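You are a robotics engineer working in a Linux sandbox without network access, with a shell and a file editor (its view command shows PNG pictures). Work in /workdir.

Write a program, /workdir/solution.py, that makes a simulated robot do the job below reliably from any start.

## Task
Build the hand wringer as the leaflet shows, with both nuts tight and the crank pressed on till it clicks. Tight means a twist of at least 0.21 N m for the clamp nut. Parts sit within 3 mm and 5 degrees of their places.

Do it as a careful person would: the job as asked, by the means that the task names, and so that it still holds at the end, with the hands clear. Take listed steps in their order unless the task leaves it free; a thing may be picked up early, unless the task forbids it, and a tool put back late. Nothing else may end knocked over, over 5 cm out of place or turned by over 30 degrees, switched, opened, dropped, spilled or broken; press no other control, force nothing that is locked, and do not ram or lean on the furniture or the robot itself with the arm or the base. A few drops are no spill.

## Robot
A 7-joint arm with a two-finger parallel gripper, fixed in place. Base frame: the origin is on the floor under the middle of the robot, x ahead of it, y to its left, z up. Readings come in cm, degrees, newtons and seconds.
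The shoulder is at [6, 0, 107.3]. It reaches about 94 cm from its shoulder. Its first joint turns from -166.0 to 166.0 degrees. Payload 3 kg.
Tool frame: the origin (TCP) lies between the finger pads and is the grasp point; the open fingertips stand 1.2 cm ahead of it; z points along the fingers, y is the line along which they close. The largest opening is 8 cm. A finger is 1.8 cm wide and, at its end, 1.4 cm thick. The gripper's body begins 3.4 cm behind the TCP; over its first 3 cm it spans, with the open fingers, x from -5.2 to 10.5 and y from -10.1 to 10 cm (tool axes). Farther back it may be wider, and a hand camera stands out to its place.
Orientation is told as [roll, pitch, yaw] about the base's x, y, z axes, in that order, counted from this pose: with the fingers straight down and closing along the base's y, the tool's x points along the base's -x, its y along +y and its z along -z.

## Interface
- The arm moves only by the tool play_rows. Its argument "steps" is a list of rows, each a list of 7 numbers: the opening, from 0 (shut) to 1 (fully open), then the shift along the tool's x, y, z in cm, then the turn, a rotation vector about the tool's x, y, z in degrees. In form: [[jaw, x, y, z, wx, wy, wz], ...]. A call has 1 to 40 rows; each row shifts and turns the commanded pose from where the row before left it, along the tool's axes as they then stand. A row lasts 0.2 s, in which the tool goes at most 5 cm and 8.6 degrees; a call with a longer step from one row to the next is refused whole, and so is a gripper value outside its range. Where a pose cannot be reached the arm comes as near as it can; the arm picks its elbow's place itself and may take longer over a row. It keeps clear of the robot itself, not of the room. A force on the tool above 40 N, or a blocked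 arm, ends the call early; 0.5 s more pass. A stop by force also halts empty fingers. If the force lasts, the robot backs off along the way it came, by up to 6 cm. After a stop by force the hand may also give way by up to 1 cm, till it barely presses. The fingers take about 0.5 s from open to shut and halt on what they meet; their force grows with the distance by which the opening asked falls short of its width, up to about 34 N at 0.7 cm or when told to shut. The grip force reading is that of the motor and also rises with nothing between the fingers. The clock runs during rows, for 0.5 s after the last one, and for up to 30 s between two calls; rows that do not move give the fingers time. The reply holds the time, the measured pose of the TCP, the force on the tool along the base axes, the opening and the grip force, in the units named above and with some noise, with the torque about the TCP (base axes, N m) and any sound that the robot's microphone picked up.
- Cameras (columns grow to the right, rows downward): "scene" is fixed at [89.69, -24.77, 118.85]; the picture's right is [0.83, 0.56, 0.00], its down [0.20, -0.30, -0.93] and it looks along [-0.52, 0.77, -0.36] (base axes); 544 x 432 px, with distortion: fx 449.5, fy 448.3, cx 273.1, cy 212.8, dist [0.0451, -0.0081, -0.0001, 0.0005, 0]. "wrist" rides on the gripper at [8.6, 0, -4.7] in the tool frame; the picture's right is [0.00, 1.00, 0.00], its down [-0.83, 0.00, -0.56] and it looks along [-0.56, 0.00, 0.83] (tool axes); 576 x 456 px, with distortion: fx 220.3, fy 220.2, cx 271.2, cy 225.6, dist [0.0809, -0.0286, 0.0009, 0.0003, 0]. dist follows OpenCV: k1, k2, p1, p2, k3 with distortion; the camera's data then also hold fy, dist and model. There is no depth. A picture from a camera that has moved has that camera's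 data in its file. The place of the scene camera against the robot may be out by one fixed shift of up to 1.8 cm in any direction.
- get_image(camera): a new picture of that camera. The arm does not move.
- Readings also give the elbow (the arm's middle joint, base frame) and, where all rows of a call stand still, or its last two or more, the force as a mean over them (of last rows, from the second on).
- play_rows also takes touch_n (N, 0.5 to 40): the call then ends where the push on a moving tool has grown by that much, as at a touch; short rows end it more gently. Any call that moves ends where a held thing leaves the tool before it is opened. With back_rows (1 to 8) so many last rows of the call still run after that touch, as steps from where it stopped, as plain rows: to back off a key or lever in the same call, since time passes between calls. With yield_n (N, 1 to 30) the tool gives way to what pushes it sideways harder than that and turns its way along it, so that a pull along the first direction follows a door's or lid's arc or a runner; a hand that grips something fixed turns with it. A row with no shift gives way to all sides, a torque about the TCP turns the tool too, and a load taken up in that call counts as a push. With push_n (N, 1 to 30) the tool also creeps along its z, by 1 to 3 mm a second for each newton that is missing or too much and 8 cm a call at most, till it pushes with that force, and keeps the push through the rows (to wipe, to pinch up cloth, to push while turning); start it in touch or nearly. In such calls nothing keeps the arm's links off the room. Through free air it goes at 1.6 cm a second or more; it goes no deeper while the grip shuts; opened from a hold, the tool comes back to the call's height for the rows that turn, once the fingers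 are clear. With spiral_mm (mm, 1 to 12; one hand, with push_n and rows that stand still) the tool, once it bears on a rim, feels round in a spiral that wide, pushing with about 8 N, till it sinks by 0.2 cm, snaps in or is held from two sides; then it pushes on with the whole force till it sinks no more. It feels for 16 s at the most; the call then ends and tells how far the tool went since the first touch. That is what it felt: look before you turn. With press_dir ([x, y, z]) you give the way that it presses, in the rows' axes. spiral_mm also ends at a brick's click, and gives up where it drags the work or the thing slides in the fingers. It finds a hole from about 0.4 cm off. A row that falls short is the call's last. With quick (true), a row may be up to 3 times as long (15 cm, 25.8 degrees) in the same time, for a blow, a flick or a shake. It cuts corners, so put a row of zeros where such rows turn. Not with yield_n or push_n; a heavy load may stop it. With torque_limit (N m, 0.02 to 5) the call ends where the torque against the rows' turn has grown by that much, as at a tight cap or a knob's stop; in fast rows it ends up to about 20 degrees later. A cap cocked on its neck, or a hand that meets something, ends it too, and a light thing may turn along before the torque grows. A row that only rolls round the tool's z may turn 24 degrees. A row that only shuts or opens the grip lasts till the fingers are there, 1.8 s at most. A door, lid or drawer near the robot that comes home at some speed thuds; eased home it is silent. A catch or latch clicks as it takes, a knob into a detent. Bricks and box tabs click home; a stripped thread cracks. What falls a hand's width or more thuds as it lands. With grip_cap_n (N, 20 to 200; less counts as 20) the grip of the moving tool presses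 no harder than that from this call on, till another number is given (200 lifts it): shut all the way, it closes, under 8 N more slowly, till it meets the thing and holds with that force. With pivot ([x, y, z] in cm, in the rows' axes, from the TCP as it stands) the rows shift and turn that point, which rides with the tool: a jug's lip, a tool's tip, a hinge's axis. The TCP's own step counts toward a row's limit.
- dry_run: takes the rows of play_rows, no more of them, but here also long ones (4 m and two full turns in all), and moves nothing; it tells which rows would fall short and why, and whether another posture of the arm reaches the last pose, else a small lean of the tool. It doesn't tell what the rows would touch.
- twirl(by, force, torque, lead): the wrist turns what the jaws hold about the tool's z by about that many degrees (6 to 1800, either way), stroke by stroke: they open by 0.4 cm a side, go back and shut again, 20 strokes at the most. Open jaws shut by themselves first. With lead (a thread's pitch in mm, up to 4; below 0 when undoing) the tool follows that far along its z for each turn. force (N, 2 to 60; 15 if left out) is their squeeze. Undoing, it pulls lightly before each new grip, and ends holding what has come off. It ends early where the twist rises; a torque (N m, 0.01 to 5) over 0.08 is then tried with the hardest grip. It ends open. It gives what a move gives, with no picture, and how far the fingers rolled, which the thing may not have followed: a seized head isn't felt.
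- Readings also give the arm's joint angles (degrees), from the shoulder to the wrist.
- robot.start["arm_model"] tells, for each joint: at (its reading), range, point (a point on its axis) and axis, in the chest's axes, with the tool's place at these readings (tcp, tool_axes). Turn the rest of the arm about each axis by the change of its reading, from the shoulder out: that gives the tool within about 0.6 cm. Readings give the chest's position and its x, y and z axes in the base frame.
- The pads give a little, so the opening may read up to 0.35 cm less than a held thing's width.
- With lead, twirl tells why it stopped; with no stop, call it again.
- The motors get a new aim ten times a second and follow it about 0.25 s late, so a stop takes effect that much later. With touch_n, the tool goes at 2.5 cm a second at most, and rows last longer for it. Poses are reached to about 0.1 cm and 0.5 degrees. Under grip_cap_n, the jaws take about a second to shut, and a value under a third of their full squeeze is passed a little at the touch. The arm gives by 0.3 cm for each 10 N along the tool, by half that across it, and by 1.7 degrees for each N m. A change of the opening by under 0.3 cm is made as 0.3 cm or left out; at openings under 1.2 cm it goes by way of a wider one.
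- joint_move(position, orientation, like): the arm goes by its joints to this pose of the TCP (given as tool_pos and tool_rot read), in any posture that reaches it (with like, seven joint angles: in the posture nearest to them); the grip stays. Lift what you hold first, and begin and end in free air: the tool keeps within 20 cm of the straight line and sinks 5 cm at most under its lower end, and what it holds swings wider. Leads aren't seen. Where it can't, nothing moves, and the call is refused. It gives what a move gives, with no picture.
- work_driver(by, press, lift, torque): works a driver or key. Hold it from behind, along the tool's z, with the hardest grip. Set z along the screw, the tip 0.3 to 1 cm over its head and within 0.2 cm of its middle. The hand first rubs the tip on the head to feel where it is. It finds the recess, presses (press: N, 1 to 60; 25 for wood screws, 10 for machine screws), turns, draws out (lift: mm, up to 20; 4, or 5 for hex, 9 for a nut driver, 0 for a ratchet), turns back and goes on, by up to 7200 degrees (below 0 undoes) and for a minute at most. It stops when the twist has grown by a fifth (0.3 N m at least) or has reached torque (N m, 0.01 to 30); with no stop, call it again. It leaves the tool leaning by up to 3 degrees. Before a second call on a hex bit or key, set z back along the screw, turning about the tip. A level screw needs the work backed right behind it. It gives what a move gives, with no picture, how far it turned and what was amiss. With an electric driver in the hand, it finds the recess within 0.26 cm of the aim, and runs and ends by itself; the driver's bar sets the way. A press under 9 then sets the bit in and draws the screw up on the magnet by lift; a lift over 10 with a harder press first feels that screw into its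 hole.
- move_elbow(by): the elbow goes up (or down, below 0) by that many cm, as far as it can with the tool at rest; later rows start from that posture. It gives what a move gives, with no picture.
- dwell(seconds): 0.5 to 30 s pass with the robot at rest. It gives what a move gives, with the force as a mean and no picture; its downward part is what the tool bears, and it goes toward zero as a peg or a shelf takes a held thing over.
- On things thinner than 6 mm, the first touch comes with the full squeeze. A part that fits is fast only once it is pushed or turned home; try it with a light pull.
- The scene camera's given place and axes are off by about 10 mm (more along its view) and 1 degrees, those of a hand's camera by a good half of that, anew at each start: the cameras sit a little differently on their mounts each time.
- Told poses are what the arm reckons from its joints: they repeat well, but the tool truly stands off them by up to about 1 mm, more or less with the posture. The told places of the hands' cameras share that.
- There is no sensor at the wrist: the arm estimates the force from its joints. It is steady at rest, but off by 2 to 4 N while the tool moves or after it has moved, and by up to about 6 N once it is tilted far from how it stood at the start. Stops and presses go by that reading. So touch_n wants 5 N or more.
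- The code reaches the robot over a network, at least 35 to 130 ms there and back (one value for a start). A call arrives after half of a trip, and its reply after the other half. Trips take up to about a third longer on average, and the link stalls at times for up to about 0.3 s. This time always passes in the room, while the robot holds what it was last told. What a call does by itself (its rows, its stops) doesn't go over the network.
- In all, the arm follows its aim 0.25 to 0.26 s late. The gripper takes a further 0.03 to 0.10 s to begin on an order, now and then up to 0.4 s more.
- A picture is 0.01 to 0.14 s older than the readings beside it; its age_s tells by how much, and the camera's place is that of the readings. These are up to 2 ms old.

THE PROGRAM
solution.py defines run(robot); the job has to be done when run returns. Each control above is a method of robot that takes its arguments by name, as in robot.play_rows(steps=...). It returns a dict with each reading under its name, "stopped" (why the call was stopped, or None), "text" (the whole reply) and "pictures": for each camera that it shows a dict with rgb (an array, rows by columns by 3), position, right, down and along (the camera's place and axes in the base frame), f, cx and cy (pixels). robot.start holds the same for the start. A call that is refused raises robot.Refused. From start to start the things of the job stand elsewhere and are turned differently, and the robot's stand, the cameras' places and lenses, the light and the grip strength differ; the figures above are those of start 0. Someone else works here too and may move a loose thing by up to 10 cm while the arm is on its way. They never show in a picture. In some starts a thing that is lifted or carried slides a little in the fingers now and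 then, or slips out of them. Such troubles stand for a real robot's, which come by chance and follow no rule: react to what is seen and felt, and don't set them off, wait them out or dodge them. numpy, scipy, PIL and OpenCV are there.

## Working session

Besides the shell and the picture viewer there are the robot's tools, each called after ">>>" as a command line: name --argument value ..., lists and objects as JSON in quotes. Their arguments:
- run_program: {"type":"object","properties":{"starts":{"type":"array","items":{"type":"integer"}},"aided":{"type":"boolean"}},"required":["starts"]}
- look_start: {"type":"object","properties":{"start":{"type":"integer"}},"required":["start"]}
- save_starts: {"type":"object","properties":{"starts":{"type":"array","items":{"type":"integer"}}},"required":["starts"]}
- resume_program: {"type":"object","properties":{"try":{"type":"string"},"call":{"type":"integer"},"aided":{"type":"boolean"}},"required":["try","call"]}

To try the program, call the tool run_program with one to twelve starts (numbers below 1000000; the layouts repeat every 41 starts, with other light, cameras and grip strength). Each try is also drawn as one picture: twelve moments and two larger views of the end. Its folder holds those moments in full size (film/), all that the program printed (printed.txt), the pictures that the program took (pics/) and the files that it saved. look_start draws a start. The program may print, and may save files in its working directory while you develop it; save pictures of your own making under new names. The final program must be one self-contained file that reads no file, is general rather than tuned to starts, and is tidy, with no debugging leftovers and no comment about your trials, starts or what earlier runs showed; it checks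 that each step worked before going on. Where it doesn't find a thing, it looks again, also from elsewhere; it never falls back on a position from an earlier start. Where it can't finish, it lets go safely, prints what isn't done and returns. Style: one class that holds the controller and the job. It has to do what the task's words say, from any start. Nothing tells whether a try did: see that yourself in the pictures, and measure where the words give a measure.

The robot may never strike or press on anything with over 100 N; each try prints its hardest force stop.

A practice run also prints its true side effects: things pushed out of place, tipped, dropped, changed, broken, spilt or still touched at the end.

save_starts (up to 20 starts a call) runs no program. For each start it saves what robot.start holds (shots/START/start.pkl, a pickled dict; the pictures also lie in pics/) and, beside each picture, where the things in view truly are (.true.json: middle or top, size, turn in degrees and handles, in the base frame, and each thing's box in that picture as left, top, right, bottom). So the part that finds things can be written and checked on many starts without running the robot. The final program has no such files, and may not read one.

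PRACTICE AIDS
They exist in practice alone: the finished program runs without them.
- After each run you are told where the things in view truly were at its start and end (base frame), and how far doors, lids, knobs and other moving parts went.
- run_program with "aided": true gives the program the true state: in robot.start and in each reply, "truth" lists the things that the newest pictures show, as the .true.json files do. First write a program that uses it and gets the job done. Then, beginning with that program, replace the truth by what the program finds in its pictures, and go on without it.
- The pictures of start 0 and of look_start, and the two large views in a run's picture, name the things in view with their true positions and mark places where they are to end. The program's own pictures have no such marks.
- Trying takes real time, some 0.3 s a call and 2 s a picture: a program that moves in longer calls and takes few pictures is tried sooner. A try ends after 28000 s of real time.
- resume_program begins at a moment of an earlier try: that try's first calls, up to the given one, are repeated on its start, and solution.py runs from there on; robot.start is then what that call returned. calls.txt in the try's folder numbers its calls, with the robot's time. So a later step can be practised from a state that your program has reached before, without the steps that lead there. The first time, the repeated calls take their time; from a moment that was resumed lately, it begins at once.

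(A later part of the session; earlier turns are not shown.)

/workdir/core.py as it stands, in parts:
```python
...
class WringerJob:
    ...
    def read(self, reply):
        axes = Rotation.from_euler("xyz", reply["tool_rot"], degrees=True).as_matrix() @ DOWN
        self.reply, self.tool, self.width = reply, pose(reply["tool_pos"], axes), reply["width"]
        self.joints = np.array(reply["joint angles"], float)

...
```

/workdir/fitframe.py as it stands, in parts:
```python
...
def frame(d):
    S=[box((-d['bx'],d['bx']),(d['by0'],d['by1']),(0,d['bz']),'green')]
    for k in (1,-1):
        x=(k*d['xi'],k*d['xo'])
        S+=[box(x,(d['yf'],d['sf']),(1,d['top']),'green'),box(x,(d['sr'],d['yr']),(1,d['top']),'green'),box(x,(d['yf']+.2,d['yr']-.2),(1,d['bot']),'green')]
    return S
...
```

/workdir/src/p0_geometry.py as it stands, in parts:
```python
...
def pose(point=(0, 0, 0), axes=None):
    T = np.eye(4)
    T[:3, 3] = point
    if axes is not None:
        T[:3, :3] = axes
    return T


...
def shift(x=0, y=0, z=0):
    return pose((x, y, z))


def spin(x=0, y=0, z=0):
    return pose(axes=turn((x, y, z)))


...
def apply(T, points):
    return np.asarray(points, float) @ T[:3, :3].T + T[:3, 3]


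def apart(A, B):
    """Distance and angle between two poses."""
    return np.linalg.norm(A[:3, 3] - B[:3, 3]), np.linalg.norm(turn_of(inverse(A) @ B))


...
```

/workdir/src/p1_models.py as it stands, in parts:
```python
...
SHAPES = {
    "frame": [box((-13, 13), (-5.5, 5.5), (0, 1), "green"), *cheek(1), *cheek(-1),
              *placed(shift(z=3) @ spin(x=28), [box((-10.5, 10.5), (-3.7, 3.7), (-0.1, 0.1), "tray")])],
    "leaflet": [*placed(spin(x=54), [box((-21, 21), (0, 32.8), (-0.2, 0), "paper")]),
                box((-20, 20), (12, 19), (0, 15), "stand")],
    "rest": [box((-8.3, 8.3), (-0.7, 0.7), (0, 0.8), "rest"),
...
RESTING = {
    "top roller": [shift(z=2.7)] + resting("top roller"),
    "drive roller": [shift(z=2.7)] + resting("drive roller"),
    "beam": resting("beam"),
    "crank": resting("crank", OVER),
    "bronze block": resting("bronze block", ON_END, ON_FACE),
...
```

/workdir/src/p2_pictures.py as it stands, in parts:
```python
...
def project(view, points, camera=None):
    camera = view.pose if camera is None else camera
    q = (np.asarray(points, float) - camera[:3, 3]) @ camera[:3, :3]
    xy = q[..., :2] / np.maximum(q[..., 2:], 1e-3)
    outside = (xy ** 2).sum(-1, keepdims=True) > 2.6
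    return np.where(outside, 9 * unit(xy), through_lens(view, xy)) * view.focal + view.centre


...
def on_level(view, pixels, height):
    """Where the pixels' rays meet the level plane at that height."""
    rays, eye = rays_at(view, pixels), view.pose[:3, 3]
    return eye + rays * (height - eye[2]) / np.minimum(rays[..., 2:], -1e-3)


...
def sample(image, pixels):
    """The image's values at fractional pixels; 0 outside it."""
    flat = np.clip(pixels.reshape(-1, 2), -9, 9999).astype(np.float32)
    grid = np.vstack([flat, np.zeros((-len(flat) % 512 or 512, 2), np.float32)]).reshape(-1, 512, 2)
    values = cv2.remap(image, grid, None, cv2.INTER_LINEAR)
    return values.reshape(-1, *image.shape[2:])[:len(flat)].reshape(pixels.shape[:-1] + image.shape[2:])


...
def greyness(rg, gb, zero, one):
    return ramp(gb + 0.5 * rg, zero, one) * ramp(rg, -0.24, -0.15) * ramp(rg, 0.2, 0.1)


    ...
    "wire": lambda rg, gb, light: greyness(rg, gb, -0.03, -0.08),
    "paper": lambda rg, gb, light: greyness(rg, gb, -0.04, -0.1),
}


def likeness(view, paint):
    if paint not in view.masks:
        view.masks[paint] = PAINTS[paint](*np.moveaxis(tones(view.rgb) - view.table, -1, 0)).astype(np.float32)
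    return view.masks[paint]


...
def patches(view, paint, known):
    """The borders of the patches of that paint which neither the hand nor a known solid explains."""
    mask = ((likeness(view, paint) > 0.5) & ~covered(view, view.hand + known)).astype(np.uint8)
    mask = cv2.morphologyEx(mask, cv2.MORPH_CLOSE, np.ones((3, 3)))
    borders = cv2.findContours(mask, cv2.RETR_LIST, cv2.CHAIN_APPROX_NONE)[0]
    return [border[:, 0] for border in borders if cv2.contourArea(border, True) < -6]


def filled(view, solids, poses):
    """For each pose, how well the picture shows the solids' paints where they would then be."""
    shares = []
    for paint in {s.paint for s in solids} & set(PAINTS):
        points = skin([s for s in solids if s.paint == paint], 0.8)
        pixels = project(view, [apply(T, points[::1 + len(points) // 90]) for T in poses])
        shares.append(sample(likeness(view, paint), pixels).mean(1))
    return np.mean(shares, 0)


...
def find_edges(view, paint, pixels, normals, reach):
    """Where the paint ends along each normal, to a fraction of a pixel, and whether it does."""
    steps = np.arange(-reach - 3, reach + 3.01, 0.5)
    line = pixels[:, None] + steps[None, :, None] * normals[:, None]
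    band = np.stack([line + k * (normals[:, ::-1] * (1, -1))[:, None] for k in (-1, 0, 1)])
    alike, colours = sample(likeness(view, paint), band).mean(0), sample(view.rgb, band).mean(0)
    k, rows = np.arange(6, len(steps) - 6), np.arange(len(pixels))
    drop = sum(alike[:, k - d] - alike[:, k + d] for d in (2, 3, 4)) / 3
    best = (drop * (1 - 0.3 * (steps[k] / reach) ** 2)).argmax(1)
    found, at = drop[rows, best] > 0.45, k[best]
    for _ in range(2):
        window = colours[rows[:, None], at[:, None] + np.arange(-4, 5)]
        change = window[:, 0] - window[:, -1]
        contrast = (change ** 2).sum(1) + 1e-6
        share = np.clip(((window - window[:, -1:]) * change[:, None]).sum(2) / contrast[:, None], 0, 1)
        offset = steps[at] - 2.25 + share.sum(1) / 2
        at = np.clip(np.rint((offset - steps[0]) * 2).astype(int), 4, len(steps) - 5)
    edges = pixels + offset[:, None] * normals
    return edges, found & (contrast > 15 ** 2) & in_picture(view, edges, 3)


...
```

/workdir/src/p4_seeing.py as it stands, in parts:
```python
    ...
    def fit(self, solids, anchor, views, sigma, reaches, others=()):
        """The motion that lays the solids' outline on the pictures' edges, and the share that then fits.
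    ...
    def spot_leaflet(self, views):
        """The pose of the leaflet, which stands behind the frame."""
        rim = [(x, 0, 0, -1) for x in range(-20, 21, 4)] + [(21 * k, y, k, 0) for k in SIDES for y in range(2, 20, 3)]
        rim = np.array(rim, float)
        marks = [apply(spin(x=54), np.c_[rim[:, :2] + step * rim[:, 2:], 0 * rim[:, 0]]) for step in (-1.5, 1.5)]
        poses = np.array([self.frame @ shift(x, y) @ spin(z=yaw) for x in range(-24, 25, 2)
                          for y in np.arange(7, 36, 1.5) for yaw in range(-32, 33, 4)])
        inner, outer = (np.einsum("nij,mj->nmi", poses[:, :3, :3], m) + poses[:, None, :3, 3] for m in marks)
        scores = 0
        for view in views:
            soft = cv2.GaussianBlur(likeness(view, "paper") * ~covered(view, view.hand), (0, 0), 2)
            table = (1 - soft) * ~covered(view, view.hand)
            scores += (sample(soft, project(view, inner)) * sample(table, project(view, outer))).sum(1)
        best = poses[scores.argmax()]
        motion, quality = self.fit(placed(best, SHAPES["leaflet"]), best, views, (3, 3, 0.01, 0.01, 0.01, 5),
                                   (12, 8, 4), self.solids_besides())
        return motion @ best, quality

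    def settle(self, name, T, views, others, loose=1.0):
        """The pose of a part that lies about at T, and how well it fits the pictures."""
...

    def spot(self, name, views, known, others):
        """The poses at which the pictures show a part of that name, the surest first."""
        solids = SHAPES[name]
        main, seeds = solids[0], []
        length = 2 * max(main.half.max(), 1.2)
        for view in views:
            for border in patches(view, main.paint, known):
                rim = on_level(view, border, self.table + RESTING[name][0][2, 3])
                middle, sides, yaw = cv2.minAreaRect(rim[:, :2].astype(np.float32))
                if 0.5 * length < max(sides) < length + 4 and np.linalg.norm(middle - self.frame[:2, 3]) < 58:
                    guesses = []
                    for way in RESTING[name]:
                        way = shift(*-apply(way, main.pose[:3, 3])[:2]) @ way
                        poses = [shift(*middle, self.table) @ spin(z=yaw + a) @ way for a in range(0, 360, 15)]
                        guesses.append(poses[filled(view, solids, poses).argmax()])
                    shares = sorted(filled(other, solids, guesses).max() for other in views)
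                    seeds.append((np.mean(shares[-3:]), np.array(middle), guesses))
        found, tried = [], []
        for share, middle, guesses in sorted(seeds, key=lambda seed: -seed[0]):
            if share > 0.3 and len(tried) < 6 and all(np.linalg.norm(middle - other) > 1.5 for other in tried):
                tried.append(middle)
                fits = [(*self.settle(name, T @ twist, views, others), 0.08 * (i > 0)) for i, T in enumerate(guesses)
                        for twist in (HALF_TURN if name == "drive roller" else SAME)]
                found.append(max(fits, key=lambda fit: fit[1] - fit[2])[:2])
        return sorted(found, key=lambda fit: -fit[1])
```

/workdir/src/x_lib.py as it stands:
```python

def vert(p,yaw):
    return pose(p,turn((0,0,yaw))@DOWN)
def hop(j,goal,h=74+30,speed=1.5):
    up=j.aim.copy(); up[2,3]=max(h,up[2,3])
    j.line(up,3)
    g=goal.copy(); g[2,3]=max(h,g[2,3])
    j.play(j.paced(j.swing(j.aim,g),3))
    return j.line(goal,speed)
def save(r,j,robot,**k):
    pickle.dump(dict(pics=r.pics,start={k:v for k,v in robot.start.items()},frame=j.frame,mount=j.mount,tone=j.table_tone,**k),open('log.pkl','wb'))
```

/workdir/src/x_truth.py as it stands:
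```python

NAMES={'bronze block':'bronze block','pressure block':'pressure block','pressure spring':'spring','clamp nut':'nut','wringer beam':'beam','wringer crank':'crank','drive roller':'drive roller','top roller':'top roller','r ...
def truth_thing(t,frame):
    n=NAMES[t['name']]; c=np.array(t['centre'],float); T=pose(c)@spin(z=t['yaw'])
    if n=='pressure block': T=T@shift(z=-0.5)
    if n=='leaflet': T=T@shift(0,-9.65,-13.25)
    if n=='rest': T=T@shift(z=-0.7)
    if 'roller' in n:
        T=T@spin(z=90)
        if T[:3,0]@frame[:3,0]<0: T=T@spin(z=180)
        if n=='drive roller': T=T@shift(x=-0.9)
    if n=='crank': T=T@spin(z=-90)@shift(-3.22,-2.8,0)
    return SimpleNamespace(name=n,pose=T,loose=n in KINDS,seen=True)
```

View /tmp/a.png

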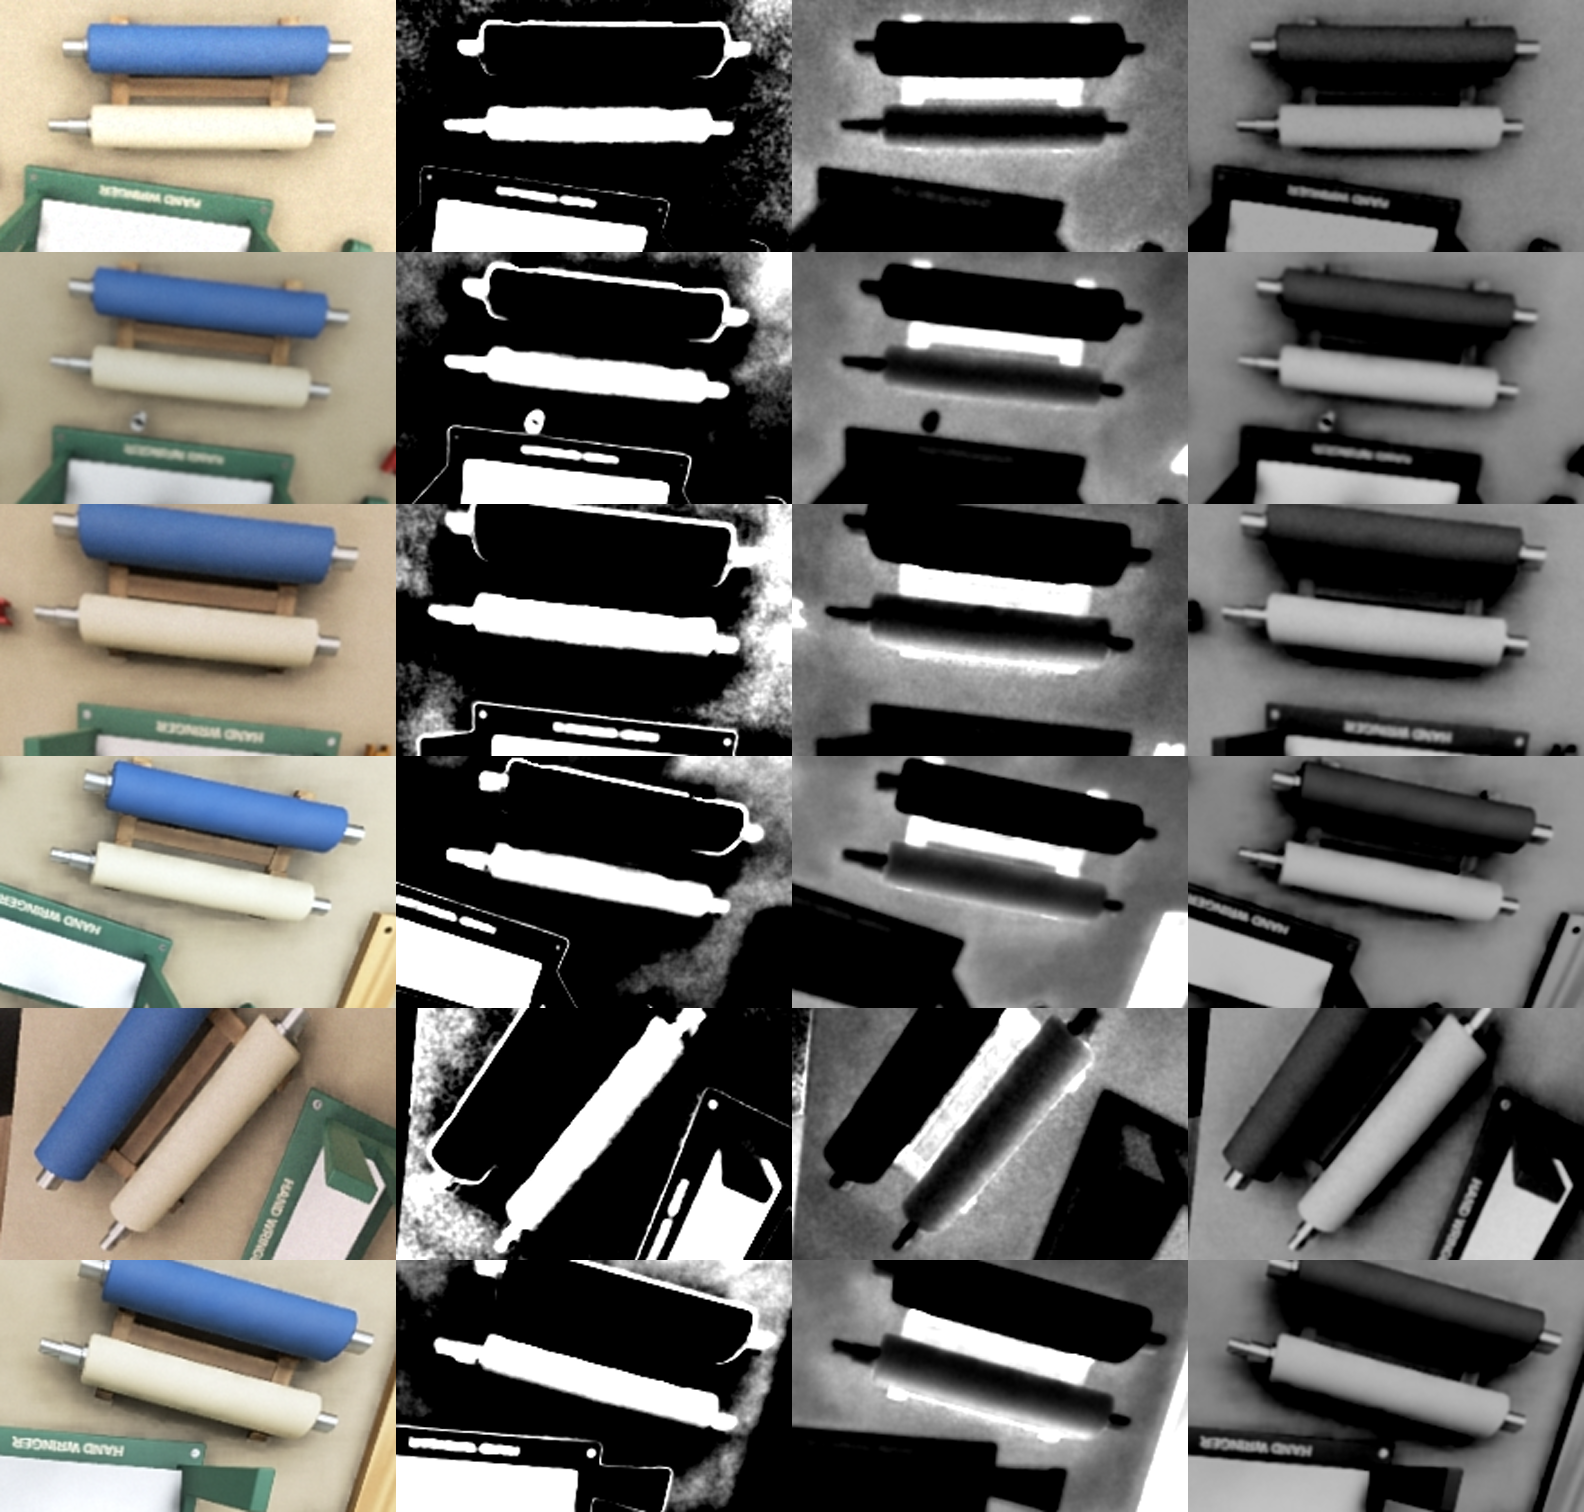

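```bash
cd /workdir; python3 - <<'EOF'
p=open('src/p2_pictures.py').read()
p=p.replace('''    "paper": lambda rg, gb, light: greyness(rg, gb, -0.04, -0.1),
''','''    "paper": lambda rg, gb, light: greyness(rg, gb, -0.04, -0.1),
    "bright": lambda rg, gb, light: 3.5 * np.maximum(light, -0.45),
''')
p=p.replace('''    alike, colours = sample(likeness(view, paint), band).mean(0), sample(view.rgb, band).mean(0)
''','''    alike = sample(likeness(view, "bright" if paint == "cream" else paint), band).mean(0)
    colours = sample(view.rgb, band).mean(0)
''')
p=p.replace("pixels = project(view, [apply(T, points[::1 + len(points) // 90]) for T in poses])","pixels = project(view, apply_all(poses, points[::1 + len(points) // 90]))")
open('src/p2_pictures.py','w').write(p)
g=open('src/p0_geometry.py').read()
g=g.replace('''def apart(''','''def apply_all(poses, points):
    poses = np.asarray(poses)
    return points @ poses[:, :3, :3].transpose(0, 2, 1) + poses[:, None, :3, 3]


def apart(''')
open('src/p0_geometry.py','w').write(g)
s=open('src/p4_seeing.py').read()
s=s.replace('''(np.einsum("nij,mj->nmi", poses[:, :3, :3], m) + poses[:, None, :3, 3] for m in marks)''','''(apply_all(poses, points) for points in marks)''')
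a=s.index('    def spot(self')
s=s[:a]+'''    def spot(self, name, views, known, others):
        """The poses at which the pictures show a part of that name, the surest first."""
        solids, main = SHAPES[name], SHAPES[name][0]
        length = 2 * max(main.half.max(), 1.2)
        ways = [shift(*-apply(way, main.pose[:3, 3])[:2], self.table) @ way for way in RESTING[name]]
        ways = [np.array([spin(z=yaw) @ way for yaw in range(0, 360, 15)]) for way in ways]
        seeds = []
        for view in views:
            for border in patches(view, main.paint, known):
                rim = on_level(view, border, ways[0][0, 2, 3])
                middle, sides, yaw = cv2.minAreaRect(rim[:, :2].astype(np.float32))
                if 0.5 * length < max(sides) < 1.3 * length + 3 and np.linalg.norm(middle - self.frame[:2, 3]) < 58:
                    seed = shift(*middle) @ spin(z=yaw)
                    shares = sorted(filled(other, solids, seed @ np.vstack(ways)).max() for other in views)
                    seeds.append((np.mean(shares[-3:]), seed))
        ticks = np.linspace(-1, 1, 5) * max(0.3, length / 16)
        found, tried = [], []
        for share, seed in sorted(seeds, key=lambda item: -item[0]):
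            if share > 0.3 and len(tried) < 6 and all(apart(seed, other)[0] > 0.6 * length for other in tried):
                tried.append(seed)
                fits = []
                for way in ways:
                    poses = np.array([seed @ shift(x, y) @ way for x in ticks for y in ticks])
                    scores = sum(filled(view, solids, poses.reshape(-1, 4, 4)) for view in views).reshape(25, -1)
                    best = scores.max(0).argmax()
                    for k in (best, (best + (12 if length > 9 else 6)) % 24):
                        T, quality = self.settle(name, poses[scores[:, k].argmax(), k], views, others)
                        fits.append((T, quality - 0.08 * (way is not ways[0])))
                found.append(max(fits, key=lambda fit: fit[1]))
        found.sort(key=lambda fit: -fit[1])
        return [fit for i, fit in enumerate(found) if all(apart(fit[0], T)[0] > 0.6 * length for T, _ in found[:i])]
'''
open('src/p4_seeing.py','w').write(s)
EOF
./mk.sh x_lib.py x_truth.py e_survey.py
(python3 spottest.py 009_start{0,1,3,4,6,11} > /tmp/o1 2>&1 &  python3 spottest.py 009_start{14,16,19,24,35,39} > /tmp/o2 2>&1; wait); cat /tmp/o1 /tmp/o2 | sed 's/cal.*| top/top/'
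```

```text
start0 14s top 0.14/1 q81 | dri 0.11/1 q54 (10) | bea 0.23/0 q84 (38) | cra 0.04/0 q81 (34) | bro 0.15/1 q53 0.06/0 q43 | pre 0.16/1 q70 0.13/0 q56 | nut 0.14/0 q77 0.12/0 q54 (7) | spr 0.13/0 q51 0.18/0 q49 (3)
start1 10s top 0.04/0 q83 | dri 0.05/0 q62 (22) | bea 0.06/0 q93 (38) | cra 0.16/0 q88 | bro 0.05/2 q66 0.09/0 q58 | pre 0.12/0 q80 0.05/0 q76 | nut 0.05/0 q88 0.06/0 q87 (6) | spr 0.14/0 q58 0.04/0 q39 (5)
start3 16s top 0.09/0 q81 | dri 0.03/0 q64 (21) | bea 0.08/0 q88 (35) | cra 0.15/1 q88 (22) | bro 0.12/0 q60 0.15/1 q59 | pre 0.12/1 q85 0.05/0 q66 | nut 0.11/0 q92 0.11/0 q79 (26) | spr 0.21/0 q60 0.12/0 q48 (6)
start4 13s top 0.02/0 q83 | dri 0.14/0 q64 (10) | bea 0.08/0 q88 (39) | cra 0.11/1 q83 | bro 0.04/1 q63 0.07/1 q61 | pre 0.07/0 q61 0.16/0 q59 | nut 0.03/0 q79 0.06/0 q69 (9) | spr 0.04/0 q52 0.12/0 q46 (28)
start6 15s top 0.09/0 q82 | dri 0.15/0 q60 (11) | bea 0.10/0 q95 (40) | cra 0.23/0 q82 (23) | bro 0.10/0 q53 0.05/0 q53 | pre 0.08/1 q68 0.04/0 q59 | nut 0.04/0 q69 0.04/0 q54 (42) | spr 0.13/0 q71 0.12/0 q48 (8)
start11 14s top 0.05/0 q83 | dri 0.09/0 q57 (32) | bea 0.11/0 q78 (5) | cra 0.17/0 q89 (39) | bro 0.02/1 q68 0.13/0 q63 | pre 0.03/0 q83 0.02/0 q69 | nut 0.01/0 q85 0.11/0 q79 (38) | spr 0.07/0 q54 0.10/0 q53 (26)
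start14 13s top 0.13/0 q84 | dri 0.10/0 q68 (4) | bea 0.06/0 q93 (55) | cra 0.14/1 q76 (21) | bro 0.12/0 q64 0.10/3 q46 | pre 0.16/1 q64 0.08/1 q58 | nut 0.10/0 q89 0.05/0 q66 (29) | spr 0.16/0 q60 0.09/0 q59 (35)
start16 12s top 0.16/0 q85 | dri 0.07/0 q65 (12) | bea 0.13/0 q94 (28) | cra 0.21/0 q83 (43) | bro 0.05/1 q57 0.08/0 q57 | pre 0.11/0 q79 0.08/0 q69 | nut 0.01/0 q80 0.12/0 q58 | spr 0.20/0 q50 0.27/0 q44 (13)
start19 14s top 0.09/0 q83 | dri 0.03/0 q68 (22) | bea 0.05/0 q91 (42) | cra 0.15/0 q86 (55) | bro 0.09/0 q65 0.05/0 q50 | pre 0.03/1 q77 0.10/1 q63 | nut 0.05/0 q80 0.06/0 q71 (24) | spr 0.04/0 q49 0.11/0 q49 (0)
start24 18s top 0.07/0 q82 | dri 0.14/0 q61 (22) | bea 0.16/0 q93 (55) | cra 0.02/0 q82 (39) | bro 0.08/0 q63 0.19/0 q54 | pre 0.14/0 q77 0.24/0 q71 | nut 0.12/0 q72 0.14/0 q68 (39) | spr 0.12/0 q44 0.11/0 q44 (8)
start35 13s top 0.07/0 q81 | dri 0.18/0 q60 (19) | bea 0.06/0 q89 (33) | cra 0.19/1 q81 (26) | bro 0.13/0 q53 0.04/1 q34 | pre 0.02/1 q67 0.09/0 q53 | nut 0.03/0 q80 0.10/0 q58 (24) | spr 0.07/0 q63 0.03/0 q61 (27)
start39 15s top 0.07/0 q81 | dri 0.09/0 q60 (23) | bea 0.15/0 q92 (36) | cra 0.23/0 q85 (26) | bro 0.05/1 q49 0.36/0 q42 | pre 0.14/1 q66 0.04/0 q57 | nut 0.08/0 q89 0.07/0 q84 (27) | spr 0.13/0 q61 0.12/0 q55 (27)
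```

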